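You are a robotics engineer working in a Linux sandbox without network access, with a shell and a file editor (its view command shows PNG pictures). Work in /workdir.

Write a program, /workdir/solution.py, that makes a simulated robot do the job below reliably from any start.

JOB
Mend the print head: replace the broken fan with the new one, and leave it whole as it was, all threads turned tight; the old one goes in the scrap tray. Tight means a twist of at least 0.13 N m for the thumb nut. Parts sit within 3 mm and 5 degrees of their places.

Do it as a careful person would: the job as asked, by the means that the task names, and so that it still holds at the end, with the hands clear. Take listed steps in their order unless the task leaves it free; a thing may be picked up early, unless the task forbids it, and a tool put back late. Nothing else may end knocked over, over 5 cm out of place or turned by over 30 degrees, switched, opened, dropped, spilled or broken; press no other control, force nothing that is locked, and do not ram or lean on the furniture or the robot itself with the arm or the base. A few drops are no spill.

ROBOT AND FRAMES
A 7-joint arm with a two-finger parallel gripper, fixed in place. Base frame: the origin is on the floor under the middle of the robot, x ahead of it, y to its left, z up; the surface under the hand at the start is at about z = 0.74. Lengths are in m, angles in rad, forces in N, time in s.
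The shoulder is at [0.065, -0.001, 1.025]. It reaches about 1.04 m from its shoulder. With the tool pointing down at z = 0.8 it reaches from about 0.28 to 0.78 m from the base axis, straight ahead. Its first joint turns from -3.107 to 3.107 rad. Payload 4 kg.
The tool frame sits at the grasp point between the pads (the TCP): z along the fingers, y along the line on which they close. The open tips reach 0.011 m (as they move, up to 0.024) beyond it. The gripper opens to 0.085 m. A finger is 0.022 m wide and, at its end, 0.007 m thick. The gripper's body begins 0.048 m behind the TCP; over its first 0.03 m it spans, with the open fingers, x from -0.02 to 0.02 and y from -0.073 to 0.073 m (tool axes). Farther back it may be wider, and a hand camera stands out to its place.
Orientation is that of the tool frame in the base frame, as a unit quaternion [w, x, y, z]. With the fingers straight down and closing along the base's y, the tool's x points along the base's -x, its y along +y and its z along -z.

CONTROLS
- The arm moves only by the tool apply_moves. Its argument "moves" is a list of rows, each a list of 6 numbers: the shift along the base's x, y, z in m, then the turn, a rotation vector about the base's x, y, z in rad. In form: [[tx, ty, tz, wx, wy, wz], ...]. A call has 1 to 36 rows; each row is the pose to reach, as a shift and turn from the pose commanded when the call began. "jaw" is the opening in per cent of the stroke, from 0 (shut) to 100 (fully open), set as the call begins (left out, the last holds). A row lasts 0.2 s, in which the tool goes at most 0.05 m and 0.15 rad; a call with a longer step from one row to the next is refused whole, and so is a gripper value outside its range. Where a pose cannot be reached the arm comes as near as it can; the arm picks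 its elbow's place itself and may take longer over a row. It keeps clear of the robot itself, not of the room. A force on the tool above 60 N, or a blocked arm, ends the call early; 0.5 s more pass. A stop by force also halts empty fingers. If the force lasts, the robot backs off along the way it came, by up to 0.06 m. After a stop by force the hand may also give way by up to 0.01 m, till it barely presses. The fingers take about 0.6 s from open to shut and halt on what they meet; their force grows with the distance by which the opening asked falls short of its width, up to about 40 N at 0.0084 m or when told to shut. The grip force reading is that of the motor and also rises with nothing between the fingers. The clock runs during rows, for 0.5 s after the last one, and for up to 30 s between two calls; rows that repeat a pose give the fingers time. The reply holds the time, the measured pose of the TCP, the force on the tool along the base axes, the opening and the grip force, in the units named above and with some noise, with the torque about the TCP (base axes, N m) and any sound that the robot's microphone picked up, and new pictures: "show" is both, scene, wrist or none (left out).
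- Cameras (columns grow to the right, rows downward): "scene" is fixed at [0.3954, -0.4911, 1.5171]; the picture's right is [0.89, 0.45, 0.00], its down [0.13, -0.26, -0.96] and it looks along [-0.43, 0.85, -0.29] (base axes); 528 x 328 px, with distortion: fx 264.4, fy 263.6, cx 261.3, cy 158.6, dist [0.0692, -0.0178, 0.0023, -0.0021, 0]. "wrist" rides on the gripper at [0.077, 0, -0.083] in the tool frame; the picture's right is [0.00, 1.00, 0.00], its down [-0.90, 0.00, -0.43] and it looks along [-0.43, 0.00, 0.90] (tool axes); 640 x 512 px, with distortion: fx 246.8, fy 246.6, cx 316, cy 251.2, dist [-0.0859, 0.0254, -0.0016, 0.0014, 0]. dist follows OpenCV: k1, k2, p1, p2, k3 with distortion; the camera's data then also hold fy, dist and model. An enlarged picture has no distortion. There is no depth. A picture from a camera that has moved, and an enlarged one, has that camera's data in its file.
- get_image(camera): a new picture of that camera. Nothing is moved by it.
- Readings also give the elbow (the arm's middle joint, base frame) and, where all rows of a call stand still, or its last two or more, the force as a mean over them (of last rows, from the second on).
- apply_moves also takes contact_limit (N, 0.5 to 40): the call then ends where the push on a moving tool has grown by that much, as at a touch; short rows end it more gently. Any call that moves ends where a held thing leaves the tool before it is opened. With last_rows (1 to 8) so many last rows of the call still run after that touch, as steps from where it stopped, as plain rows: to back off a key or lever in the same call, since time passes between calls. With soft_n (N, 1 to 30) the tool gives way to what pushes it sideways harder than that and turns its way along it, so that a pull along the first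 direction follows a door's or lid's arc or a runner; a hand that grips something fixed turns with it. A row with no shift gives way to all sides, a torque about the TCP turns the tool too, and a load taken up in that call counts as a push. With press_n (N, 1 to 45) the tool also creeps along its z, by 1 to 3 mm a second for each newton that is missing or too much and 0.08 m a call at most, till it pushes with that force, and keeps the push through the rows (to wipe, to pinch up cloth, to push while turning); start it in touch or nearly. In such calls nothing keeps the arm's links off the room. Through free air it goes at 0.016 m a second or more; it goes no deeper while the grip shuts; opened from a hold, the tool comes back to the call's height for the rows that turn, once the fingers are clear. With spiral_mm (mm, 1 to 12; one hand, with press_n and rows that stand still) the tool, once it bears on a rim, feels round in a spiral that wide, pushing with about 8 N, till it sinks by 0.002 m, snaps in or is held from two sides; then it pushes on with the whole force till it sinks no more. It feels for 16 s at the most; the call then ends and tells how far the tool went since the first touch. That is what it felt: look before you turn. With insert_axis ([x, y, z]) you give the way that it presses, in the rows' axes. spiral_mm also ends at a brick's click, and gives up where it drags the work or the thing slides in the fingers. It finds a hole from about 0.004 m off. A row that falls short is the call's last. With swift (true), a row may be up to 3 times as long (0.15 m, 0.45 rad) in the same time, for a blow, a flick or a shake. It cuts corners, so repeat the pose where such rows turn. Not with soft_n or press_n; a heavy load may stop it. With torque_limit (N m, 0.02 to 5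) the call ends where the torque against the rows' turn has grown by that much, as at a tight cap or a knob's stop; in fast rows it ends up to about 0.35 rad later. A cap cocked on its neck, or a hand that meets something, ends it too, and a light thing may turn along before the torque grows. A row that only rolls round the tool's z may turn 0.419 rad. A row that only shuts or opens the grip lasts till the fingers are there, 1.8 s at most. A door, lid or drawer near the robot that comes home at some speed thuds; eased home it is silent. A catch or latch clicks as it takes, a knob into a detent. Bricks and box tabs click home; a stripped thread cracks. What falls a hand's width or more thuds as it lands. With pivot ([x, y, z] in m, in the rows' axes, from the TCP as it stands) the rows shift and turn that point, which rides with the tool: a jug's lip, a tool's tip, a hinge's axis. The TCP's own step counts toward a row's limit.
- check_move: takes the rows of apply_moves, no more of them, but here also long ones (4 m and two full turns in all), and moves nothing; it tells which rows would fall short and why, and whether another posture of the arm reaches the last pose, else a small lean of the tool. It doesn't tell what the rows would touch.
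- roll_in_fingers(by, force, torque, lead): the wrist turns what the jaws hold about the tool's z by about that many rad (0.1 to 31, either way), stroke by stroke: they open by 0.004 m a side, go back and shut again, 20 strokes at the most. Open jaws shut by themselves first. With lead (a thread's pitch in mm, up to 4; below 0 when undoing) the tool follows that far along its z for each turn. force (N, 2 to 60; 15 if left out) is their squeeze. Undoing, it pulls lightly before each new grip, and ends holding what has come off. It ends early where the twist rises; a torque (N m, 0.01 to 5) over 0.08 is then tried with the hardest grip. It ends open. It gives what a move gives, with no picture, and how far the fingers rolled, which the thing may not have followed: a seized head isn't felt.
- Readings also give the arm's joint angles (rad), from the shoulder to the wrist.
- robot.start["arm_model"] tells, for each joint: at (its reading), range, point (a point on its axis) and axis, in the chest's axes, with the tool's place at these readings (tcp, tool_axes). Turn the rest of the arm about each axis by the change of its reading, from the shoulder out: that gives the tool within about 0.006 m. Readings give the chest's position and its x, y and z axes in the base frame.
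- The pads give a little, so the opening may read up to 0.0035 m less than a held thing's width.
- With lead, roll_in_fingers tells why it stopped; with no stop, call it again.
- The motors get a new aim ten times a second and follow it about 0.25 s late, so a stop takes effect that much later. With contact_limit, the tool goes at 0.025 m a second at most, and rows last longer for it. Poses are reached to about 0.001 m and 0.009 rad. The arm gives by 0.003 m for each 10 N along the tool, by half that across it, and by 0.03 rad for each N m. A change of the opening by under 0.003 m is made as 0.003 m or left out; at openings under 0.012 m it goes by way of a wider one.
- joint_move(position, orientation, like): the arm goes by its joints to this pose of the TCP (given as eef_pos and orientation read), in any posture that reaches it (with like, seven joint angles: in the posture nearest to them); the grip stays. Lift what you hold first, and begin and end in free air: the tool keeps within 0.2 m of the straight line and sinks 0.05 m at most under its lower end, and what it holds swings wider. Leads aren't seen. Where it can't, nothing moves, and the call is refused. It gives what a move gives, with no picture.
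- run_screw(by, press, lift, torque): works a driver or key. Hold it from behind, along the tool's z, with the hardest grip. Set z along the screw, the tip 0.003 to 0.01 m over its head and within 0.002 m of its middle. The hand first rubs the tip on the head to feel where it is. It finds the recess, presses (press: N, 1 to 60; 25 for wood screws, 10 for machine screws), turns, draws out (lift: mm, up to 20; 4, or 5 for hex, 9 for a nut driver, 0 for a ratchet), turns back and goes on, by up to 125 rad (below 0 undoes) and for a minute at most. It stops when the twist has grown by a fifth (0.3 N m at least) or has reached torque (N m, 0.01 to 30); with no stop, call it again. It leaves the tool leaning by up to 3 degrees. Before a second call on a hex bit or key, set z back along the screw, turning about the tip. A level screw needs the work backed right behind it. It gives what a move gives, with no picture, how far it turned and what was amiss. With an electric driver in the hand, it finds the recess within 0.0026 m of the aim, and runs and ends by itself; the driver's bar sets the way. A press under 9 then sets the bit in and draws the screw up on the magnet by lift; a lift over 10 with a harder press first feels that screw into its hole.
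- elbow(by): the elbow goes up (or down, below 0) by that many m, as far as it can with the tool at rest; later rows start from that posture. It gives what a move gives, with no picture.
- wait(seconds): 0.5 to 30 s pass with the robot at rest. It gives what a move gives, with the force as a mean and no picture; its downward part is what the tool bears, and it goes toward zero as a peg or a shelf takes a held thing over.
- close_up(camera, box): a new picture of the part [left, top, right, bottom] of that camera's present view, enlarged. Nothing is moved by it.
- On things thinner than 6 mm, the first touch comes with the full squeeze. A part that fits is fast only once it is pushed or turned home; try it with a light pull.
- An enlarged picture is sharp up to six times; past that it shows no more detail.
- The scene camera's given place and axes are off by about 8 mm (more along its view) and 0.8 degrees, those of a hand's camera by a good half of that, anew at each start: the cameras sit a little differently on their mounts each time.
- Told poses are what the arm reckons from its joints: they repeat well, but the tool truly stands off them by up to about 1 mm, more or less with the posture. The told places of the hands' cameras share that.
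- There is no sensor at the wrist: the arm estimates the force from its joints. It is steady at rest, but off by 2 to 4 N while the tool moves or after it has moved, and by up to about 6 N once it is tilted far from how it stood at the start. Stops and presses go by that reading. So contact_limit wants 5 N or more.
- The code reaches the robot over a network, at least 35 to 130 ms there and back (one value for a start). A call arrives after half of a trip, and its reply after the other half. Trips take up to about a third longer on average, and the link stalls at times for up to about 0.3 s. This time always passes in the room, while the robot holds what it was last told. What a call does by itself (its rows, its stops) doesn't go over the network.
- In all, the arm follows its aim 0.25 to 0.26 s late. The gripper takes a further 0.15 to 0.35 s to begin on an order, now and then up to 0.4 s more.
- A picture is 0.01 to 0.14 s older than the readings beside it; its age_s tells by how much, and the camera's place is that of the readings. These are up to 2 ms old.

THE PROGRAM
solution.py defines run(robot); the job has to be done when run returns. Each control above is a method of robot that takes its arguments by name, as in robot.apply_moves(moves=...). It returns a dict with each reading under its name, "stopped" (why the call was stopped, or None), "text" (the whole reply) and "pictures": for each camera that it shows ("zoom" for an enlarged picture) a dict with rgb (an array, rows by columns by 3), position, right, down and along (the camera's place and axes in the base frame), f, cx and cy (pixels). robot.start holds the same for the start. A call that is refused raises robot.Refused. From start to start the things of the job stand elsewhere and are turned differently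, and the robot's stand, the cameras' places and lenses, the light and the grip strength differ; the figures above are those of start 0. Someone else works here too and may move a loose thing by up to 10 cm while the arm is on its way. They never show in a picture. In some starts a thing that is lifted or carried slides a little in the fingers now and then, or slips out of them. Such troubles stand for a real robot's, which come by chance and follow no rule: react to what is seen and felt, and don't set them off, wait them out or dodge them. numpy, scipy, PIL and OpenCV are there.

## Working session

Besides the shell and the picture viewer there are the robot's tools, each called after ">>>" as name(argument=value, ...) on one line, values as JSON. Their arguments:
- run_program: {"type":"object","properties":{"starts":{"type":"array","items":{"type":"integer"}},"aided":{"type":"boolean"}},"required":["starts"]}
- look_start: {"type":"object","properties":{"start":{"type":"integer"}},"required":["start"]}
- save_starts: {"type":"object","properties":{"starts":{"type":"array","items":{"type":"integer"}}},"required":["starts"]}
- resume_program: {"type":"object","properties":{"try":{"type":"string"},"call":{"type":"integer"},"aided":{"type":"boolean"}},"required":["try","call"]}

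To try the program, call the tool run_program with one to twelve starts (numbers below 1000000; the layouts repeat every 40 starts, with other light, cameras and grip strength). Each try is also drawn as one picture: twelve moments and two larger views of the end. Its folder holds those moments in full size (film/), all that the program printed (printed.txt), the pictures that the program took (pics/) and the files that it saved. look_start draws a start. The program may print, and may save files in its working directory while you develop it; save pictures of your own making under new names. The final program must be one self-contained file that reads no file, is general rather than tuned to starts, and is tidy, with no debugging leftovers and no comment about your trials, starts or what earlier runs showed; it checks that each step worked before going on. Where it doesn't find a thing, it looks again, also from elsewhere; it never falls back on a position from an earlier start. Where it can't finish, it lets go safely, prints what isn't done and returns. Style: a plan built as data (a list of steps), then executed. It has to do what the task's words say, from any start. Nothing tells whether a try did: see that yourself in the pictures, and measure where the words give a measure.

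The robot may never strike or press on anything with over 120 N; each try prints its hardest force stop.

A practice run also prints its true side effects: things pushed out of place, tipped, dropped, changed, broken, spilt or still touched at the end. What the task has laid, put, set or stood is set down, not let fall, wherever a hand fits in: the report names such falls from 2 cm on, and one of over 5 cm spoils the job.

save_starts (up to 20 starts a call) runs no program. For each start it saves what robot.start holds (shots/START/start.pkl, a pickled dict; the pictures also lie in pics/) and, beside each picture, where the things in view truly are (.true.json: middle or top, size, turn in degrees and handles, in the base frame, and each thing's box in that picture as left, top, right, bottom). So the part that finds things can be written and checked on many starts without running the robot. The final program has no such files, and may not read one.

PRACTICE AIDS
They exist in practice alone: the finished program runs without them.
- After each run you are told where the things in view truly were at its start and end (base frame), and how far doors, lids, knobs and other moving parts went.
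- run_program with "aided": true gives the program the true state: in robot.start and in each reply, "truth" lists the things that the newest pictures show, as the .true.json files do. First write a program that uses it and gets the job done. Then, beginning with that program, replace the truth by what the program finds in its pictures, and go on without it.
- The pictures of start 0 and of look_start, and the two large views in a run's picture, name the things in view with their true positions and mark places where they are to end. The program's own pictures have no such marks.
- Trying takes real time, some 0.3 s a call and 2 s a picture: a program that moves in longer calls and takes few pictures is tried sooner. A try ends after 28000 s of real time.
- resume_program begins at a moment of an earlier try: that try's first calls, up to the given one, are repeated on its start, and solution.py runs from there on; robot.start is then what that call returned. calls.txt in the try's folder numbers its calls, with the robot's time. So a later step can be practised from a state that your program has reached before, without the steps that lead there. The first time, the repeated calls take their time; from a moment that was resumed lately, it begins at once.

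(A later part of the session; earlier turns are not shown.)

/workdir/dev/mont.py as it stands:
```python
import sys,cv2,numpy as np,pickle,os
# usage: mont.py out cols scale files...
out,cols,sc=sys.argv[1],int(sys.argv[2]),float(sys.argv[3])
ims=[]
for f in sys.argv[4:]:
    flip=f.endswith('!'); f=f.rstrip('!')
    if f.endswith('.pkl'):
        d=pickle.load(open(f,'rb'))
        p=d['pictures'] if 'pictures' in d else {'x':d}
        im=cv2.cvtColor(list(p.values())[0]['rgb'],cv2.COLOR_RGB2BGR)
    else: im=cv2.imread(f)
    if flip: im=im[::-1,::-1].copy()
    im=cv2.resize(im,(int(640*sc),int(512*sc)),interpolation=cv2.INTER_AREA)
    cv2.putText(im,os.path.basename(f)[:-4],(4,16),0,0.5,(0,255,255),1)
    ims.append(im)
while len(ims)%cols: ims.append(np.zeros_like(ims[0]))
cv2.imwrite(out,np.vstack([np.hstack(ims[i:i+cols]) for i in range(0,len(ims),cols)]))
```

>>> run_program(starts=[0], aided=true)

```text
start 0: the program ran to its end; ended at 76 s after 66 calls; force stops 0; side effects: none; picture: runs/009_start0/film.png
truly, at the start (base frame, m): new fan middle [0.258, 0.414, 0.747], turned -24.0 degrees; fan guard middle [0.41, 0.354, 0.807], turned -45.0 degrees; thumb nut middle [0.382, 0.354, 0.809], turned -45.0 degrees; thumb nut middle [0.438, 0.354, 0.809], turned -45.0 degrees; broken fan middle [0.41, 0.354, 0.791], turned -45.0 degrees; scrap tray top [0.195, 0.61, 0.744], turned -85.0 degrees; scrap tray middle [0.195, 0.61, 0.754], turned -85.0 degrees
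truly, at the end (base frame, m): new fan middle [0.258, 0.414, 0.747], turned -24.0 degrees; fan guard middle [0.41, 0.354, 0.807], turned -45.0 degrees; thumb nut middle [0.382, 0.354, 0.809], turned -45.0 degrees; thumb nut middle [0.438, 0.354, 0.809], turned -45.0 degrees; broken fan middle [0.41, 0.354, 0.791], turned -45.0 degrees; scrap tray top [0.195, 0.61, 0.744], turned -85.0 degrees; scrap tray middle [0.195, 0.61, 0.754], turned -85.0 degrees; print head leaflet middle [0.527, 0.615, 0.873], turned -33.0 degrees
66, 0.077] [0.8, 0.5, 0.4] None
  desc t 58.9 d [ 0.  0. -3.] err [ 0.8 -0.2 -0.5] [-4.  3.  3.] [1.335, 0.766, 0.412, 1.386, -0.323, 1.059, 0.077] [0.7, 0.0, 0.4] None
  desc t 60.6 d [ 0.  0. -3.] err [ 0.8 -0.2 -0.4] [-4.  3.  3.] [1.335, 0.77, 0.41, 1.389, -0.325, 1.052, 0.079] [0.9, -0.1, -0.3] None
  x+ t 61.5 d [0.3 0.  0. ] err [ 0.6 -0.1 -0.1] [-4.  3.  3.] [1.335, 0.77, 0.41, 1.389, -0.325, 1.052, 0.079] [0.9, -0.1, -0.2] None
  x+ t 62.5 d [0.3 0.  0. ] err [ 0.3 -0.1 -0.2] [-4.  3.  3.] [1.335, 0.77, 0.41, 1.389, -0.325, 1.052, 0.079] [0.9, -0.2, -0.2] None
  x+ t 63.5 d [0.3 0.  0. ] err [-0.  -0.1 -0.2] [-4.  3.  3.] [1.335, 0.77, 0.41, 1.389, -0.325, 1.052, 0.079] [0.9, -0.1, -0.3] None
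  x+ t 64.5 d [0.3 0.  0. ] err [ 0.8  0.4 -0.2] [-4.  3.  3.] [1.333, 0.771, 0.41, 1.384, -0.325, 1.054, 0.079] [0.8, -0.1, -0.3] None
  x+ t 65.5 d [0.3 0.  0. ] err [ 0.5 -0.1 -0.3] [-1.  2.  3.] [1.332, 0.77, 0.41, 1.388, -0.325, 1.054, 0.08] [1.1, -0.6, -0.3] None
  x+ t 66.4 d [0.3 0.  0. ] err [ 0.1 -0.1 -0.6] [-4.  3.  3.] [1.332, 0.771, 0.41, 1.388, -0.325, 1.054, 0.08] [1.1, -0.7, -0.3] None
  x+ t 67.4 d [0.3 0.  0. ] err [-0.2 -0.1 -0.5] [-4.  3.  3.] [1.332, 0.771, 0.41, 1.388, -0.325, 1.054, 0.08] [1.1, -0.6, -0.3] None
  x+ t 68.4 d [0.3 0.  0. ] err [ 0.8 -0.5 -0.8] [-4.  3.  3.] [1.33, 0.771, 0.408, 1.386, -0.325, 1.054, 0.082] [1.3, -1.2, -0.2] None
  x- t 69.3 d [-0.3  0.   0. ] err [ 1.1 -0.5 -0.8] [-4.  3.  3.] [1.33, 0.771, 0.408, 1.386, -0.325, 1.054, 0.082] [1.3, -1.2, -0.2] None
  x- t 70.3 d [-0.3  0.   0. ] err [ 0.1 -0.  -0.2] [-4.  3.  3.] [1.332, 0.77, 0.408, 1.388, -0.325, 1.054, 0.079] [1.2, -1.7, -0.4] None
  x- t 71.3 d [-0.3  0.   0. ] err [ 0.4 -0.  -0.2] [-4.  3.  3.] [1.332, 0.77, 0.408, 1.388, -0.325, 1.054, 0.079] [1.3, -1.7, -0.4] None
  x- t 72.3 d [-0.3  0.   0. ] err [ 0.7 -0.  -0.2] [-4.  3.  3.] [1.332, 0.77, 0.408, 1.388, -0.325, 1.054, 0.079] [1.2, -1.7, -0.4] None
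  x- t 73.3 d [-0.3  0.   0. ] err [ 1.  -0.  -0.2] [-4.  3.  3.] [1.332, 0.77, 0.408, 1.388, -0.325, 1.054, 0.079] [1.3, -1.7, -0.5] None
  x- t 74.2 d [-0.3  0.   0. ] err [ 0.3 -0.3 -0.2] [-4.  3.  3.] [1.333, 0.768, 0.408, 1.389, -0.323, 1.052, 0.079] [0.7, -1.6, -0.1] None
  x- t 75.2 d [-0.3  0.   0. ] err [ 0.7 -0.3 -0.3] [-4.  3.  3.] [1.333, 0.77, 0.408, 1.389, -0.323, 1.052, 0.079] [0.7, -1.6, -0.2] None
  x- t 76.2 d [-0.3  0.   0. ] err [ 1.  -0.3 -0.3] [-4.  3.  3.] [1.333, 0.77, 0.408, 1.389, -0.323, 1.052, 0.079] [0.6, -1.6, -0.2] None
```

```bash
cd /workdir; d=$(ls -d runs/* | tail -1); echo $d; cat $d/printed.txt | sed 's/\[[^][]*,[^][]*,[^][]*,[^][]*,[^][]*\]//' | cut -c1-130 | head -72
```

```text
runs/009_start0
 t 3.0 d [ 162.4   61.  -112.8] err [ 0.6  0.2 -0.1] [-3. -6. -1.]  [0.3, 0.1, -0.4] None
 t 4.9 d [   0.    0. -100.] err [ 0.  -0.5 -0.7] [-4.  3.  3.]  [1.2, 0.6, -0.3] None
hold t 6.7 d [0. 0. 0.] err [ 0.  -0.5 -0.3] [-4.  3.  3.]  [1.0, 0.5, -0.3] None
hold t 8.5 d [0. 0. 0.] err [ 0.  -0.5 -0.3] [-4.  3.  3.]  [1.1, 0.4, -0.3] None
hold t 10.3 d [0. 0. 0.] err [ 0.  -0.5 -0.3] [-4.  3.  3.]  [1.1, 0.5, -0.3] None
NEW t 11.2 d [  5.5  -9.2 -18.4] err [-0.1 -0.4 -0.1] [-4.  3.  3.]  [0.9, 1.1, 0.1] None
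  corr t 12.2 d [0.1 0.4 0.1] err [-0.1 -0.5 -0.2] [-4.  3.  3.]  [1.0, 1.1, 0.1] None
     true err [ 0.  -0.1 -0. ]
  corr t 13.2 d [-0.   0.1  0. ] err [-0.  -0.6 -0.2] [-4.  3.  3.]  [0.9, 1.1, 0.1] None
     true err [ 0.  -0.1 -0. ]
  corr t 14.1 d [-0.   0.1  0. ] err [-0.  -0.7 -0.3] [-4.  3.  3.]  [0.9, 1.1, 0.1] None
     true err [ 0.  -0.1 -0. ]
  corr t 15.1 d [-0.   0.1  0. ] err [ 0.4 -0.4 -0.6] [-4.  3.  3.]  [0.9, 0.6, 0.0] None
     true err [ 0.4  0.3 -0.3]
NEW t 16.3 d [-24.8  21.1  34.6] err [ 0.3 -0.4 -0.1] [-3.  1.  3.]  [1.5, -0.1, 0.4] None
  corr t 17.3 d [-0.3  0.4  0.1] err [ 0.4  0.1 -0.3] [-4.  3.  3.]  [1.2, -0.7, -0.4] None
     true err [ 0.   0.6 -0.2]
  corr t 18.2 d [-0.  -0.6  0.2] err [ 0.9 -0.6 -0.6] [-4.  3.  3.]  [1.0, -0.8, -0.3] None
     true err [ 0.5 -0.7 -0.3]
  corr t 19.2 d [-0.5  0.7  0.3] err [ 1.  -0.  -0.7] [-4.  3.  3.]  [1.3, -1.3, 0.1] None
     true err [ 0.   0.6 -0.1]
  corr t 20.2 d [-0.  -0.6  0.1] err [ 0.7  0.1 -0.7] [-4.  3.  3.]  [1.5, -0.8, -0.7] None
     true err [-0.3  0.2  0.1]
NEW t 21.2 d [ 24.6  -3.4 -15.5] err [ 0.9 -0.1 -0.2] [-4.  3.  3.]  [1.2, 0.5, 0.2] None
  corr t 22.1 d [-0.9  0.1  0.2] err [ 0.5 -0.6 -0.7] [-4.  3.  3.]  [1.2, 0.3, 0.0] None
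     true err [-0.5 -0.5 -0.4]
  corr t 23.1 d [0.5 0.5 0.4] err [ 0.4 -0.2 -0.9] [-4.  3.  3.]  [0.4, 0.2, -0.1] None
     true err [-0.1  0.3 -0.2]
  corr t 24.1 d [ 0.1 -0.3  0.2] err [ 0.3  0.1 -1.1] [-4.  3.  3.]  [0.4, 0.1, -0.1] None
     true err [-0.1  0.3 -0.1]
  corr t 25.1 d [ 0.1 -0.3  0.1] err [ 0.7 -0.5  0.2] [-4.  3.  3.]  [0.5, 0.0, -0.2] None
     true err [ 0.3 -0.6  1.3]
NEW t 26.0 d [ 13.5   3.5 -22.7] err [ 1.2 -0.  -0.5] [-4.  3.  3.]  [1.2, 0.6, 0.6] None
  corr t 27.0 d [-0.7  0.   0.3] err [ 0.5 -0.7 -0.6] [-4.  3.  3.]  [1.4, 0.3, 0.3] None
     true err [-0.2 -0.6 -0.3]
  corr t 28.0 d [0.1 0.4 0.2] err [ 0.4 -0.7 -0.8] [-4.  3.  3.]  [1.5, 0.3, 0.2] None
     true err [-0.2 -0.3 -0.3]
  corr t 28.9 d [0.1 0.2 0.2] err [ 0.3 -0.8 -0.7] [-4.  3.  3.]  [1.4, 0.3, 0.2] None
     true err [-0.2 -0.2 -0. ]
  corr t 30.0 d [0.1 0.1 0. ] err [ 0.2 -1.  -0.8] [-4.  3.  3.]  [1.4, 0.2, 0.2] None
     true err [-0.2 -0.2 -0.1]
NEW t 31.2 d [ -2.8 -32.   28.4] err [ 0.7 -0.1 -0.4] [-3.  1.  3.]  [0.5, 1.3, -0.6] None
  corr t 32.2 d [-0.4  0.1  0.2] err [ 1.  -0.1 -0.9] [-4.  3.  3.]  [0.5, 1.3, -0.6] None
     true err [ 0.6 -0.  -0.7]
  corr t 33.1 d [-0.4  0.   0.4] err [ 0.5 -0.6 -0.2] [-4.  3.  3.]  [0.2, 1.1, -1.1] None
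     true err [-0.3 -0.4  0.4]
  corr t 34.1 d [ 0.2  0.3 -0.2] err [ 0.4 -0.9 -0.1] [-4.  3.  3.]  [0.2, 1.1, -1.1] None
     true err [-0.2 -0.5  0.3]
  corr t 35.1 d [ 0.1  0.3 -0.2] err [ 0.6 -0.5 -0.8] [-4.  3.  3.]  [0.5, 0.9, -0.5] None
     true err [ 0.1  0.2 -0.6]
NEW t 36.3 d [-26.8  32.5  -7.7] err [ 0.2  0.2 -0.9] [-4. -0.  4.]  [0.5, 1.1, 0.0] None
  corr t 37.2 d [-0.1 -0.1  0.5] err [ 0.5  0.2 -1. ] [-4.  3.  3.]  [0.4, 0.9, 0.0] None
     true err [ 0.4  0.1 -0.5]
  corr t 38.2 d [-0.2 -0.   0.3] err [ 0.6  0.4 -0.1] [-4.  3.  3.]  [0.5, 0.6, 0.1] None
     true err [0.3 0.3 0.6]
  corr t 39.2 d [-0.2 -0.2 -0.4] err [0.8 0.6 0. ] [-4.  3.  3.]  [0.5, 0.7, 0.1] None
     true err [0.3 0.3 0.4]
  corr t 40.2 d [-0.2 -0.2 -0.3] err [ 0.2  0.  -0.8] [-4.  3.  3.]  [0.7, 0.7, 0.2] None
     true err [-0.4 -0.4 -0.7]
NEW t 41.1 d [  5.6 -17.1 -20.7] err [ 0.  -0.6 -0.4] [-4.  3.  3.]  [0.9, 1.4, -0.2] None
  desc t 42.3 d [ 0.  0. -3.] err [ 0.5 -0.3 -0.6] [-4.  3.  3.]  [0.5, 0.6, -0.2] None
  desc t 43.5 d [ 0.  0. -3.] err [ 0.5 -0.2 -0.5] [-4.  3.  3.]  [0.7, 1.7, 0.1] None
  desc t 44.6 d [ 0.  0. -3.] err [ 0.4 -0.  -0.8] [-4.  3.  3.]  [-0.3, 1.4, 0.4] None
  desc t 45.8 d [ 0.  0. -3.] err [ 0.2 -0.2 -0.8] [-4.  3.  3.]  [-0.1, 0.8, 0.5] None
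NEW t 46.8 d [-7.   9.9 36.8] err [ 0.3 -0.1 -0.4] [-1.  2.  5.]  [1.1, 0.1, -0.5] None
  desc t 48.4 d [ 0.  0. -3.] err [ 0.4 -0.2 -0.8] [-4.  3.  3.]  [1.0, 0.9, 0.1] None
  desc t 49.9 d [ 0.  0. -3.] err [ 0.3 -0.  -0.8] [-4.  3.  3.]  [0.0, 0.5, 0.4] None
  desc t 51.5 d [ 0.  0. -3.] err [ 0.5  0.2 -0.8] [-4.  3.  3.]  [-0.3, 0.6, 0.2] None
  desc t 53.1 d [ 0.  0. -3.] err [ 0.3 -0.  -0.5] [-4.  3.  3.]  [0.9, 1.1, -0.1] None
NEW t 54.1 d [ 19.6 -11.5  26. ] err [ 0.6 -0.3 -0.6] [-1.  2.  3.]  [0.7, 0.2, 0.0] None
  desc t 55.6 d [ 0.  0. -3.] err [ 0.8 -0.  -0.2] [-4.  3.  3.]  [1.0, -0.1, 0.1] None
  desc t 57.3 d [ 0.  0. -3.] err [ 0.7 -0.  -0.6] [-4.  3.  3.]  [0.8, 0.5, 0.4] None
```

```bash
cd /workdir; cat > dev/lib2.py <<'EOF'
import numpy as np, cv2, pickle
from scipy.spatial.transform import Rotation as Rot
UP=np.array([0,0,1.])
def rot(v): return Rot.from_rotvec(v).as_matrix()
def rotvec(R): return Rot.from_matrix(R).as_rotvec()
def quat_R(q): return Rot.from_quat([q[1], q[2], q[3], q[0]]).as_matrix()
def down(h): return rot(UP*h) @ np.diag([-1.,1,-1])
def wrap(a,per=2*np.pi): return (a+per/2)%per-per/2
def azimuth(p): return np.arctan2(p[1],p[0]-0.06)
def proj(pic, P):
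    P = np.atleast_2d(P) - pic['position']
    x = P @ pic['right']; y = P @ pic['down']; z = P @ pic['along']
    x/=z; y/=z
    k1,k2,p1,p2,k3 = pic.get('dist', np.zeros(5))
    r2 = x*x+y*y; c = 1+k1*r2+k2*r2*r2+k3*r2**3
    xd = x*c+2*p1*x*y+p2*(r2+2*x*x); yd = y*c+p1*(r2+2*y*y)+2*p2*x*y
    return np.c_[pic['f']*xd+pic['cx'], pic.get('fy',pic['f'])*yd+pic['cy']]
def sh(r): return f"t={r['time']} p={r['eef_pos']} j={r['joint angles'][2]},{r['joint angles'][6]} F={r['ft_force']} T={r['ft_torque']} w={r['grip_width']} "+' | '.join(r['text'].split('chest axes')[-1].split('\n')[1:])
class Arm:
    def __init__(s, robot):
        s.r=robot; s.last=robot.start; s.sync(); s.n=0
    def sync(s):
        r=s.last; s.p=np.array(r['eef_pos']); R=quat_R(r['orientation'])
        h=np.arctan2(-R[0,1],R[1,1])
        s.h=h+2*np.pi*round((r['joint angles'][6]-np.pi+azimuth(s.p)-h)/(2*np.pi))
        s.t=rotvec(R@down(s.h).T)
    def pos(s): return np.array(s.last['eef_pos'])
    def go(s,p=None,h=None,t=(0,0,0),step=0.04,hold=1,v=True,learn=True,**kw):
        p=s.p if p is None else np.array(p,float); h=s.h if h is None else h; t=np.array(t,float)
        n=int(max(1,np.ceil(np.linalg.norm(p-s.p)/step),np.ceil((abs(h-s.h)+np.linalg.norm(t-s.t))/0.14)))
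        path=[(s.p+(p-s.p)*k,s.h+(h-s.h)*k,s.t+(t-s.t)*k) for k in np.minimum(1,np.arange(1,n+hold+1)/n)]
        size=36 if abs(h-s.h)<2.5 else 20
        for i in range(0,len(path),size):
            part=path[i:i+size]; R0=rot(s.t)@down(s.h)
            rows=[np.r_[a-s.p,rotvec(rot(c)@down(b)@R0.T)].tolist() for a,b,c in part]
            s.last=s.r.apply_moves(moves=rows,**kw); s.p,s.h,s.t=part[-1]
            if s.last['stopped']: s.sync(); break
        else:
            if learn:
                s.p=s.p+0.4*(s.pos()-s.p); e=rotvec(quat_R(s.last['orientation'])@(rot(s.t)@down(s.h)).T)
                s.h+=0.5*e[2]; s.t=s.t+0.5*e*[1,1,0]
        if v: print('go',np.round(p,4),round(h,2),'err',np.round((s.pos()-p)*1e3,1),sh(s.last))
        return s.last
    def settle(s,p,h=None,**kw):
        h=s.h if h is None else h
        for k in range(4):
            s.go(p,h,v=False,**kw)
            if np.linalg.norm((s.pos()-p)[:2])<0.0004: break
        print('settle',k,np.round((s.pos()-p)*1e3,1),sh(s.last))
    def jaw(s,w):
        s.last=s.r.apply_moves(moves=[[0]*6]*2,jaw=w/0.085*100); print('jaw',sh(s.last))
    def near(s,h,p,per):
        mid=azimuth(p)-np.pi
        return mid+wrap(h-mid,per)
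    def keep(s,name,rep):
        d=dict(list(rep['pictures'].values())[0]); d.update(truth=rep.get('truth'),last={k:v for k,v in s.last.items() if k not in('pictures','truth')})
        s.n+=1; pickle.dump(d,open(f'{s.n:03d}_{name}.pkl','wb')); return rep
    def shot(s,name): return s.keep(name,s.r.get_image(camera='wrist'))
    def zoom_at(s,name,P,radius):
        R=quat_R(s.last['orientation']); p=s.pos()
        cam=dict(f=246.8,cx=316,cy=251.2,dist=[-0.0859,0.0254,0,0,0],position=p+R@[0.077,0,-0.083],right=R@[0,1,0],down=R@[-0.902,0,-0.4317],along=R@[-0.4317,0,0.902])
        c=proj(cam,P)[0]; half=max(54,1.25*radius*247/np.linalg.norm(P-cam['position']))
        c=np.clip(c,[half,half*.8],[640-half,512-half*.8])
        return s.keep(name,s.r.close_up(camera='wrist',box=[int(x) for x in [c[0]-half,c[1]-half*.8,c[0]+half,c[1]+half*.8]]))
def thing(rep,name,near=None):
    c=[t for t in rep['truth'] if t['name']==name and 'centre' in t]
    if near is not None: c.sort(key=lambda t:np.linalg.norm(np.array(t['centre'][:2])-near[:2]))
    return (np.array(c[0]['centre']),np.radians(c[0]['yaw'])) if c else None
EOF
cat dev/lib2.py > solution.py; cat >> solution.py <<'EOF'
def at(p,z): return np.array([p[0],p[1],z])
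def run(robot):
    a=Arm(robot); print(a.h,a.t)
    H,yaw=thing(robot.start,'fan guard'); H=np.array([0.41012,0.35355,0.74])
    Rh=rot(UP*yaw); h0=a.near(yaw-np.pi/2,H,np.pi)
    studs=[H+Rh@[-.02,-.02,0],H+Rh@[.02,.02,0]]
    parks=[H+Rh@[-.13,0.03,0],H+Rh@[-.13,0.09,0],H+Rh@[-.20,0.06,0]]
    SAFE=0.88
    a.go(at(a.p,1.1)); a.go(at(H+Rh@[-0.2,-0.05,0],1.1),h0+1.5); a.shot('survey')
    def views(tag,specs):
        for dh,off,z,t in specs:
            h=h0+dh; f=np.array([np.cos(h),np.sin(h),0]); l=np.cross(UP,f)
            a.go(at(H+f*off[0]+l*off[1],z),h,t=l*t,hold=2); a.zoom_at(tag,at(H,0.785),0.07)
    views('cal',[(1.57,(0,0),0.90,0),(0.785,(0.05,0),0.86,0),(0,(0,0),0.86,0),(0,(0.03,0.05),0.93,0),(0,(0.03,-0.05),0.88,0),(-0.785,(0,0),0.86,0.3),(-1.57,(0.0,0),0.88,-0.3),(-1.57,(0.06,0),0.88,0)])
    hA=h0; hB=h0-np.pi/2
    for i,S in enumerate(studs):
        a.go(at(S,SAFE),hB,jaw=31); a.settle(at(S,0.85),hB); a.zoom_at('overnut',at(H,0.8),0.05)
        a.go(at(S,0.8295),hB,step=0.005,contact_limit=8)
        z=0.8295
        for k in range(34):
            z0=a.pos()[2]
            rows=[[0]*6]+[[0,0,0.0002*j/4,0,0,np.pi/8*j] for j in (1,2,3,4)]+[[0,0,0.0022,0,0,np.pi/2]]
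            r=robot.apply_moves(moves=rows,jaw=0); a.last=r
            rise=r['eef_pos'][2]-z0
            print(k,round(rise*1e3,1),sh(r))
            if rise>0.0012: break
            rows=[[0,0,-0.002,0,0,0]]+[[0,0,-0.002,0,0,-np.pi/8*j] for j in (1,2,3,4)]
            r=robot.apply_moves(moves=rows,jaw=31); a.last=r
        a.sync()
        a.go(at(S,0.86),step=0.005); a.zoom_at('nutheld',a.pos()-UP*0.03,0.045)
        a.go(at(S,SAFE)); a.go(at(parks[i],SAFE),h0); a.go(at(parks[i],0.79),h0); a.zoom_at('nutheldmat',a.pos()-UP*0.02,0.03)
        a.go(at(parks[i],0.76),h0,step=0.003,contact_limit=5); a.jaw(0.03); a.zoom_at('nutdown',at(parks[i],0.75),0.03); a.go(at(parks[i],SAFE),h0)
    views('nonuts',[(0,(0,0),0.86,0),(0.785,(0,0),0.85,0)])
    hg=h0+0.785
    a.go(at(H,0.86),hg,jaw=28); a.settle(at(H,0.845),hg); a.go(at(H,0.8285),hg,step=0.005,contact_limit=8); a.jaw(0)
    a.go(at(H,0.85),hg,step=0.004,contact_limit=10); a.zoom_at('guardheld',a.pos()-UP*0.03,0.05)
    P=parks[2]
    a.go(at(H,SAFE),hg); a.go(at(P,SAFE),hg); a.go(at(P,0.79),hg); a.zoom_at('guardheldmat',a.pos()-UP*0.025,0.045)
    a.go(at(P,0.76),hg,step=0.003,contact_limit=5); a.jaw(0.026); a.go(at(P,SAFE),hg); a.shot('parked')
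    a.go(at(H,SAFE),h0)
    views('noguard',[(0,(0,0),0.85,0),(0.785,(0.03,0),0.86,0)])
    a.go(at(H,0.86),h0,jaw=75); a.settle(at(H,0.835),h0); a.go(at(H,0.8075),h0,step=0.005,contact_limit=8); a.jaw(0)
    a.go(at(H,0.845),h0,step=0.004,contact_limit=15); a.zoom_at('oldheld',a.pos()-UP*0.02,0.05)
    a.go(at(H,SAFE),h0)
    T,ty=thing(robot.start,'scrap tray'); ht=a.near(ty+np.pi/2,T,np.pi)
    a.go(at(T,SAFE),ht); s=a.shot('tray'); T,ty=thing(s,'scrap tray')
    a.go(at(T,0.80),ht); a.shot('tray2'); a.go(at(T,0.76),ht,step=0.003,contact_limit=5); a.jaw(0.06); a.go(at(T,SAFE),ht); a.shot('tray3')
    a.go(at(H,SAFE),h0)
    views('bare',[(0,(0,0),0.85,0),(0.785,(0.03,0),0.86,0),(-1.57,(0,0),0.86,-0.3)])
    a.go(at(H,SAFE),h0)
    F,fy=thing(robot.start,'new fan'); hf=a.near(fy,F,np.pi/2)
    a.go(at(F,SAFE),hf,jaw=80); s=a.shot('fan'); F,fy=thing(s,'new fan')
    a.go(at(F,0.81),hf); a.zoom_at('fanover',at(F,0.755),0.045)
    a.go(at(F,0.7635),hf,step=0.005,contact_limit=8); a.jaw(0); a.go(at(F,0.79),hf,step=0.01); a.zoom_at('fanheldmat',a.pos()-UP*0.015,0.045)
    a.go(at(F,SAFE),hf); a.go(at(H,SAFE),h0); a.settle(at(H,0.85),h0); a.zoom_at('fanheld',a.pos()-UP*0.025,0.06)
    a.settle(at(H,0.838),h0); a.zoom_at('fanheld',a.pos()-UP*0.025,0.06)
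    a.go(at(H,0.80),h0,step=0.002,contact_limit=10); a.zoom_at('fanin',at(H,0.8),0.05)
EOF
```

```text
(no output)
```

>>> run_program(starts=[0], aided=true)

```text
start 0: the program ran to its end; ended at 354 s after 215 calls; force stops 0; side effects: ph fan is still touched; picture: runs/010_start0/film.png
truly, at the start (base frame, m): new fan middle [0.258, 0.414, 0.747], turned -24.0 degrees; fan guard middle [0.41, 0.354, 0.807], turned -45.0 degrees; thumb nut middle [0.382, 0.354, 0.809], turned -45.0 degrees; thumb nut middle [0.438, 0.354, 0.809], turned -45.0 degrees; broken fan middle [0.41, 0.354, 0.791], turned -45.0 degrees; scrap tray top [0.195, 0.61, 0.744], turned -85.0 degrees; scrap tray middle [0.195, 0.61, 0.754], turned -85.0 degrees
truly, at the end (base frame, m): new fan middle [0.411, 0.354, 0.792], turned -45.0 degrees; fan guard middle [0.311, 0.538, 0.748], turned -45.0 degrees; thumb nut middle [0.339, 0.466, 0.746], turned -10.0 degrees; thumb nut middle [0.334, 0.503, 0.746], turned 38.0 degrees; broken fan middle [0.195, 0.611, 0.751], turned -85.0 degrees; scrap tray top [0.195, 0.61, 0.744], turned -85.0 degrees; print head leaflet middle [0.527, 0.615, 0.873], turned -33.0 degrees; scrap tray middle [0.195, 0.61, 0.754], turned -85.0 degrees
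 T=[-0.21, -0.09, 0.08] w=0.0596 
go [0.195 0.61  0.88 ] -3.05 err [-0.5 -0.7  0.3] t=319.7 p=[0.1945, 0.6093, 0.8803] j=-0.154,-1.339 F=[0.8, 0.3, -0.7] T=[0.05, 0.1, 0.04] w=0.0596 
go [0.4101 0.3535 0.88  ] -2.36 err [-0.1 -0.5 -0.4] t=322.4 p=[0.41, 0.353, 0.8796] j=-0.346,-0.211 F=[1.3, 1.0, -0.1] T=[-0.13, 0.21, 0.01] w=0.0596 
go [0.4101 0.3535 0.85  ] -2.36 err [-0.3 -0.  -0.3] t=323.6 p=[0.4098, 0.3535, 0.8497] j=-0.332,-0.222 F=[0.9, 1.2, 0.3] T=[-0.09, 0.0, 0.03] w=0.0596 
go [0.4101 0.3236 0.86  ] -1.57 err [0.2 0.4 0. ] t=325.8 p=[0.4103, 0.324, 0.86] j=-0.569,0.449 F=[0.3, 1.3, 0.5] T=[-0.07, 0.11, -0.1] w=0.0596 
go [0.4101 0.3535 0.86  ] -3.93 err [ 0.1 -0.3 -0.2] t=330.7 p=[0.4102, 0.3532, 0.8598] j=-0.096,-1.225 F=[0.0, -0.3, -1.0] T=[0.11, -0.15, -0.02] w=0.0596 
go [0.4101 0.3535 0.88  ] -2.36 err [-0.   0.2 -0.2] t=334.3 p=[0.4101, 0.3537, 0.8798] j=-0.363,-0.211 F=[1.9, 1.8, -0.2] T=[-0.25, 0.17, -0.07] w=0.0596 
go [0.258 0.414 0.88 ] -1.99 err [-0.8 -0.2  0.3] t=336.1 p=[0.2572, 0.4138, 0.8803] j=-0.456,-0.26 F=[2.6, 0.9, 0.9] T=[0.17, 0.34, 0.08] w=0.0676 
go [0.258 0.414 0.81 ] -1.99 err [-0.1  0.1  0. ] t=337.4 p=[0.2579, 0.4141, 0.81] j=-0.4,-0.305 F=[1.0, 1.0, 0.1] T=[-0.01, -0.09, 0.0] w=0.0676 
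go [0.258  0.414  0.7635] -1.99 err [ 0.  -0.8  0. ] t=340.2 p=[0.258, 0.4132, 0.7635] j=-0.349,-0.34 F=[1.5, 1.0, 0.4] T=[-0.04, 0.18, 0.14] w=0.0676 
jaw t=342.1 p=[0.2581, 0.4133, 0.7637] j=-0.351,-0.34 F=[1.5, 0.9, 0.4] T=[-0.04, 0.18, 0.14] w=0.05 
go [0.258 0.414 0.79 ] -1.99 err [0.9 0.5 0.6] t=343.5 p=[0.2589, 0.4145, 0.7906] j=-0.379,-0.312 F=[2.0, 1.7, -1.2] T=[-0.21, 0.25, -0.15] w=0.05 
go [0.258 0.414 0.88 ] -1.99 err [-0.2  0.3  0. ] t=344.9 p=[0.2578, 0.4143, 0.88] j=-0.449,-0.25 F=[1.6, 1.4, -0.6] T=[-0.2, 0.05, -0.06] w=0.05 
go [0.4101 0.3535 0.88  ] -2.36 err [ 0.2 -0.7 -0.5] t=346.7 p=[0.4103, 0.3528, 0.8795] j=-0.361,-0.215 F=[0.0, 2.2, -1.0] T=[-0.39, -0.05, 0.05] w=0.05 
settle 1 [ 0.1 -0.3  0.7] t=348.6 p=[0.4102, 0.3532, 0.8507] j=-0.346,-0.23 F=[1.2, 1.1, -1.5] T=[-0.24, 0.13, -0.02] w=0.05 
settle 0 [ 0.2 -0.2  0.3] t=349.7 p=[0.4103, 0.3533, 0.8383] j=-0.337,-0.239 F=[1.4, 0.7, 0.0] T=[-0.01, 0.13, 0.07] w=0.05 
go [0.4101 0.3535 0.8   ] -2.36 err [ 0.4 -0.1 11.7] t=354.1 p=[0.4105, 0.3534, 0.8117] j=-0.319,-0.251 F=[1.3, 0.6, -0.4] T=[-0.09, 0.2, 0.08] w=0.05 stopped in row 18: the force on the tool changed by as much as was asked; the commanded pose now lies on the row's line, as far along as the tool got
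```

```bash
cd /workdir; d=$(ls -d runs/* | tail -1); echo $d; grep -E -v '^1?[0-9] ' $d/printed.txt | sed 's/; the commanded.*//; s/T=\[[^]]*\]//; s/ p=\[[^]]*\]//' | cut -c1-200; ls $d/*.pkl | xargs -n1 basename | tr '\n' ' '
```

```text
runs/010_start0
0.0 [0. 0. 0.]
go [0.1376 0.439  1.1   ] 0.0 err [-0.2 -0.3  0.5] t=1.0 j=-0.086,1.724 F=[0.7, -0.2, 0.4]  w=0.0853 
go [0.2333 0.4596 1.1   ] -0.86 err [ 0.3 -0.3 -1.2] t=3.3 j=0.089,1.108 F=[0.1, 0.6, -0.2]  w=0.0853 
go [0.4101 0.3535 0.9   ] -0.79 err [-0.4 -0.3  0. ] t=6.0 j=0.136,1.642 F=[0.2, 0.7, -0.5]  w=0.0853 
go [0.4101 0.3036 0.86  ] -1.57 err [ 0.1 -0.2  0. ] t=8.2 j=0.33,1.08 F=[0.6, 0.9, 0.1]  w=0.0853 
go [0.4101 0.3535 0.86  ] -2.36 err [0.4 0.2 0.1] t=10.5 j=0.538,0.332 F=[0.4, 0.2, -0.5]  w=0.0853 
go [0.4243 0.297  0.93  ] -2.36 err [0.1 0.2 0.7] t=12.1 j=0.602,0.398 F=[0.4, 0.7, 0.1]  w=0.0853 
go [0.3536 0.3677 0.88  ] -2.36 err [-0.2 -0.5 -0.5] t=13.8 j=0.546,0.211 F=[1.2, 1.3, -0.2]  w=0.0853 
go [0.4101 0.3535 0.86  ] -3.14 err [0.1 0.4 0.2] t=16.5 j=0.864,-0.459 F=[2.0, 0.3, 0.4]  w=0.0853 
go [0.4101 0.3535 0.88  ] -3.93 err [0.3 0.3 0. ] t=19.5 j=0.782,-0.813 F=[0.2, 0.0, -0.6]  w=0.0853 
go [0.3677 0.3959 0.88  ] -3.93 err [-0.2  0.5  0.1] t=21.2 j=0.937,-1.148 F=[1.2, 0.0, 0.0]  w=0.0853 
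go [0.3818 0.3535 0.88  ] -3.93 err [-0.8 -0.2 -0.2] t=22.4 j=0.937,-1.056 F=[0.1, 1.1, -0.4]  w=0.0265 
settle 0 [ 0.3  0.3 -0.4] t=23.4 j=0.897,-1.026 F=[0.1, 0.1, -0.5]  w=0.0265 
go [0.3818 0.3535 0.8295] -3.93 err [0.1 0.1 0.2] t=25.2 j=0.869,-1.005 F=[0.8, 0.7, 0.0]  w=0.0265 
20 0.1 t=113.7 j=-0.284,-0.244 F=[0.8, 2.5, -5.4]  w=0.0199 
21 -0.2 t=117.9 j=-0.284,-0.26 F=[0.2, 0.6, -2.0]  w=0.0189 
22 -0.1 t=121.9 j=-0.293,-0.264 F=[-0.5, 1.8, -5.0]  w=0.0199 
23 -0.1 t=126.2 j=-0.29,-0.253 F=[-0.9, 3.5, -3.2]  w=0.0189 
24 2.5 t=130.9 j=-0.284,-0.25 F=[0.3, 1.1, -0.1]  w=0.0199 
go [0.3818 0.3535 0.86  ] -2.36 err [-0.3  0.1 -0.3] t=132.7 j=-0.295,-0.239 F=[1.0, 0.2, 0.2]  w=0.0199 
go [0.3818 0.3535 0.88  ] -2.36 err [-0.   0.1 -0.5] t=133.8 j=-0.307,-0.223 F=[1.8, -0.6, 0.1]  w=0.0199 
go [0.3394 0.4667 0.88  ] -2.36 err [-0.4  0.3  0.2] t=135.4 j=-0.288,-0.405 F=[1.1, -0.1, 0.2]  w=0.0199 
go [0.3394 0.4667 0.79  ] -2.36 err [-0.4 -0.5 -0.5] t=136.7 j=-0.253,-0.433 F=[0.7, 0.8, -0.1]  w=0.0199 
go [0.3394 0.4667 0.76  ] -2.36 err [ 0.2 -0.3  7.3] t=139.4 j=-0.243,-0.438 F=[1.4, 0.3, 1.2]  w=0.0199 stopped in row 10: the force on the tool changed by as much as was asked
jaw t=140.8 j=-0.243,-0.438 F=[1.5, 0.5, 0.7]  w=0.0296 
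go [0.3394 0.4667 0.88  ] -2.36 err [-0.6  0.8 -0.1] t=142.2 j=-0.278,-0.407 F=[-0.1, 0.4, -0.2]  w=0.0296 
go [0.4384 0.3535 0.88  ] -3.93 err [-0.2 -0.3  0. ] t=145.4 j=0.129,-1.452 F=[-0.4, 1.4, 0.5]  w=0.0269 
settle 1 [ 0.2  0.3 -0.2] t=147.3 j=0.131,-1.454 F=[1.1, 0.6, -0.6]  w=0.0269 
go [0.4384 0.3535 0.8295] -3.93 err [-0.6 -0.2  0. ] t=149.2 j=0.127,-1.449 F=[0.7, 0.9, 0.0]  w=0.0269 
20 0.2 t=237.8 j=-0.377,-0.236 F=[0.7, 0.9, -5.7]  w=0.0199 
21 0.0 t=242.1 j=-0.363,-0.222 F=[2.1, 2.4, -3.9]  w=0.0191 
22 0.1 t=246.3 j=-0.361,-0.227 F=[1.7, 2.4, -4.3]  w=0.0199 
23 0.0 t=250.5 j=-0.368,-0.223 F=[3.2, 3.5, -4.7]  w=0.0191 
24 1.8 t=254.9 j=-0.375,-0.225 F=[0.3, 0.0, -0.6]  w=0.0199 
go [0.4384 0.3535 0.86  ] -2.36 err [ 0.4 -0.   0. ] t=256.7 j=-0.389,-0.204 F=[0.5, 0.8, -1.0]  w=0.0199 
go [0.4384 0.3535 0.88  ] -2.36 err [-0.   0.1  0. ] t=257.7 j=-0.398,-0.194 F=[0.8, 0.4, 0.1]  w=0.0199 
go [0.3818 0.5091 0.88  ] -2.36 err [ 0.4 -2.1 -0.2] t=259.4 j=-0.361,-0.396 F=[1.3, 1.1, 0.2]  w=0.0 heard: thud | stopped in row 6: the held thing left the tool
go [0.3818 0.5091 0.79  ] -2.36 err [-0.2  0.3 -0.1] t=260.8 j=-0.328,-0.422 F=[2.4, 0.3, -0.2]  w=0.0 
go [0.3818 0.5091 0.76  ] -2.36 err [ 0.3 -0.5  3.9] t=263.7 j=-0.316,-0.426 F=[1.5, 1.0, 1.0]  w=0.0 stopped in row 11: the force on the tool changed by as much as was asked
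jaw t=265.1 j=-0.316,-0.426 F=[2.1, 1.4, 0.4]  w=0.03 
go [0.3818 0.5091 0.88  ] -2.36 err [0.1 0.1 0.6] t=266.7 j=-0.344,-0.389 F=[1.7, 0.7, -0.4]  w=0.03 
go [0.4101 0.3535 0.86  ] -2.36 err [0.3 0.5 0. ] t=268.5 j=-0.353,-0.23 F=[0.8, 0.4, -0.1]  w=0.03 
go [0.4101 0.3535 0.85  ] -1.57 err [ 0.5  0.1 -0.4] t=270.7 j=-0.565,0.398 F=[0.0, 0.7, -1.2]  w=0.03 
go [0.4101 0.3535 0.86  ] -1.57 err [-0.6  0.6  0. ] t=271.8 j=-0.572,0.403 F=[1.5, 1.0, -1.5]  w=0.0239 
settle 3 [-0.4 -0.1 -0.1] t=275.7 j=-0.564,0.4 F=[1.4, 1.6, 0.2]  w=0.0239 
go [0.4101 0.3535 0.8285] -1.57 err [-0.2  0.1  0.3] t=277.3 j=-0.55,0.387 F=[1.5, 1.6, 0.3]  w=0.0239 
jaw t=278.6 j=-0.548,0.389 F=[0.9, 1.0, -0.3]  w=0.0145 
go [0.4101 0.3535 0.85  ] -1.57 err [ 0.3 -0.   0.2] t=280.6 j=-0.564,0.407 F=[1.2, 1.6, 0.4]  w=0.0145 
go [0.4101 0.3535 0.88  ] -1.57 err [-0.3  0.4 -0.1] t=281.7 j=-0.586,0.433 F=[0.7, 1.5, -0.5]  w=0.0145 
go [0.3111 0.5374 0.88  ] -1.57 err [-0.4  0.1 -0.7] t=283.6 j=-0.532,0.168 F=[-0.3, 0.9, -0.1]  w=0.0145 
go [0.3111 0.5374 0.79  ] -1.57 err [ 0.3 -0.7 -0.2] t=285.0 j=-0.506,0.122 F=[-0.2, 0.4, 0.2]  w=0.0145 
go [0.3111 0.5374 0.76  ] -1.57 err [0.1 0.1 9.9] t=287.5 j=-0.494,0.115 F=[-0.2, 1.8, 1.7]  w=0.0145 stopped in row 9: the force on the tool changed by as much as was asked
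jaw t=288.9 j=-0.494,0.115 F=[-0.2, 1.9, 1.4]  w=0.0265 
go [0.3111 0.5374 0.88  ] -1.57 err [ 0.1 -0.3  0.7] t=290.2 j=-0.534,0.159 F=[0.5, 1.3, -0.8]  w=0.0265 
go [0.4101 0.3535 0.88  ] -2.36 err [ 0.2 -0.6  0.3] t=292.3 j=-0.367,-0.22 F=[1.0, 1.2, 0.1]  w=0.0265 
go [0.4101 0.3535 0.85  ] -2.36 err [ 0.2  0.4 -0.7] t=293.5 j=-0.349,-0.234 F=[0.4, 0.8, -0.2]  w=0.0265 
go [0.4101 0.3236 0.86  ] -1.57 err [ 0.3  0.2 -0.3] t=295.7 j=-0.586,0.442 F=[0.3, 1.4, 0.4]  w=0.0265 
go [0.4101 0.3535 0.86  ] -2.36 err [0.1 0.4 0. ] t=297.8 j=-0.365,-0.236 F=[0.2, 0.9, 0.2]  w=0.0645 
settle 3 [-0.5  0.5  0.2] t=301.7 j=-0.346,-0.253 F=[0.6, 1.1, 1.2]  w=0.0645 
go [0.4101 0.3535 0.8075] -2.36 err [-0.   0.2  0. ] t=303.6 j=-0.333,-0.258 F=[1.5, 0.6, 0.5]  w=0.0645 
jaw t=305.5 j=-0.333,-0.258 F=[1.5, 0.8, 0.8]  w=0.05 
go [0.4101 0.3535 0.845 ] -2.36 err [ 0.4  0.1 -0.3] t=308.3 j=-0.349,-0.244 F=[1.2, 1.4, -0.5]  w=0.05 
go [0.4101 0.3535 0.88  ] -2.36 err [-0.3  0.1  0. ] t=309.3 j=-0.367,-0.225 F=[1.2, 1.4, -1.3]  w=0.05 
go [0.195 0.61  0.88 ] -3.05 err [-0.6  0.   0.1] t=311.9 j=-0.171,-1.34 F=[1.4, 1.2, 0.5]  w=0.05 
go [0.195 0.61  0.8  ] -3.05 err [0.1 0.  0.4] t=313.4 j=-0.154,-1.356 F=[1.5, 0.9, 0.0]  w=0.05 
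go [0.195 0.61  0.76 ] -3.05 err [0.4 0.5 7.9] t=316.8 j=-0.15,-1.353 F=[0.8, 1.2, 0.4]  w=0.05 stopped in row 14: the force on the tool changed by as much as was asked
jaw t=318.4 j=-0.15,-1.353 F=[0.7, 1.3, 0.1]  w=0.0596 
go [0.195 0.61  0.88 ] -3.05 err [-0.5 -0.7  0.3] t=319.7 j=-0.154,-1.339 F=[0.8, 0.3, -0.7]  w=0.0596 
go [0.4101 0.3535 0.88  ] -2.36 err [-0.1 -0.5 -0.4] t=322.4 j=-0.346,-0.211 F=[1.3, 1.0, -0.1]  w=0.0596 
go [0.4101 0.3535 0.85  ] -2.36 err [-0.3 -0.  -0.3] t=323.6 j=-0.332,-0.222 F=[0.9, 1.2, 0.3]  w=0.0596 
go [0.4101 0.3236 0.86  ] -1.57 err [0.2 0.4 0. ] t=325.8 j=-0.569,0.449 F=[0.3, 1.3, 0.5]  w=0.0596 
go [0.4101 0.3535 0.86  ] -3.93 err [ 0.1 -0.3 -0.2] t=330.7 j=-0.096,-1.225 F=[0.0, -0.3, -1.0]  w=0.0596 
go [0.4101 0.3535 0.88  ] -2.36 err [-0.   0.2 -0.2] t=334.3 j=-0.363,-0.211 F=[1.9, 1.8, -0.2]  w=0.0596 
go [0.258 0.414 0.88 ] -1.99 err [-0.8 -0.2  0.3] t=336.1 j=-0.456,-0.26 F=[2.6, 0.9, 0.9]  w=0.0676 
go [0.258 0.414 0.81 ] -1.99 err [-0.1  0.1  0. ] t=337.4 j=-0.4,-0.305 F=[1.0, 1.0, 0.1]  w=0.0676 
go [0.258  0.414  0.7635] -1.99 err [ 0.  -0.8  0. ] t=340.2 j=-0.349,-0.34 F=[1.5, 1.0, 0.4]  w=0.0676 
jaw t=342.1 j=-0.351,-0.34 F=[1.5, 0.9, 0.4]  w=0.05 
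go [0.258 0.414 0.79 ] -1.99 err [0.9 0.5 0.6] t=343.5 j=-0.379,-0.312 F=[2.0, 1.7, -1.2]  w=0.05 
go [0.258 0.414 0.88 ] -1.99 err [-0.2  0.3  0. ] t=344.9 j=-0.449,-0.25 F=[1.6, 1.4, -0.6]  w=0.05 
go [0.4101 0.3535 0.88  ] -2.36 err [ 0.2 -0.7 -0.5] t=346.7 j=-0.361,-0.215 F=[0.0, 2.2, -1.0]  w=0.05 
settle 1 [ 0.1 -0.3  0.7] t=348.6 j=-0.346,-0.23 F=[1.2, 1.1, -1.5]  w=0.05 
settle 0 [ 0.2 -0.2  0.3] t=349.7 j=-0.337,-0.239 F=[1.4, 0.7, 0.0]  w=0.05 
go [0.4101 0.3535 0.8   ] -2.36 err [ 0.4 -0.1 11.7] t=354.1 j=-0.319,-0.251 F=[1.3, 0.6, -0.4]  w=0.05 stopped in row 18: the force on the tool changed by as much as was asked
001_survey.pkl 002_cal.pkl 003_cal.pkl 004_cal.pkl 005_cal.pkl 006_cal.pkl 007_cal.pkl 008_cal.pkl 009_cal.pkl 010_overnut.pkl 011_nutheld.pkl 012_nutheldmat.pkl 013_nutdown.pkl 014_overnut.pkl 015_nutheld.pkl 016_nutheldmat.pkl 017_nutdown.pkl 018_nonuts.pkl 019_nonuts.pkl 020_guardheld.pkl 021_guardheldmat.pkl 022_parked.pkl 023_noguard.pkl 024_noguard.pkl 025_oldheld.pkl 026_tray.pkl 027_tray2.pkl 028_tray3.pkl 029_bare.pkl 030_bare.pkl 031_bare.pkl 032_fan.pkl 033_fanover.pkl 034_fanheldmat.pkl 035_fanheld.pkl 036_fanheld.pkl 037_fanin.pkl 
```

```bash
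cd /workdir; d=runs/010_start0; python3 dev/mont.py pics/a.png 4 0.75 $d/{001,011,012,013,018,020,021,022,023,025,027,029}_*.pkl;  python3 dev/mont.py pics/b.png 3 1 $d/{031,033,034,035,036,037}_*.pkl
```

```text
(no output)
```

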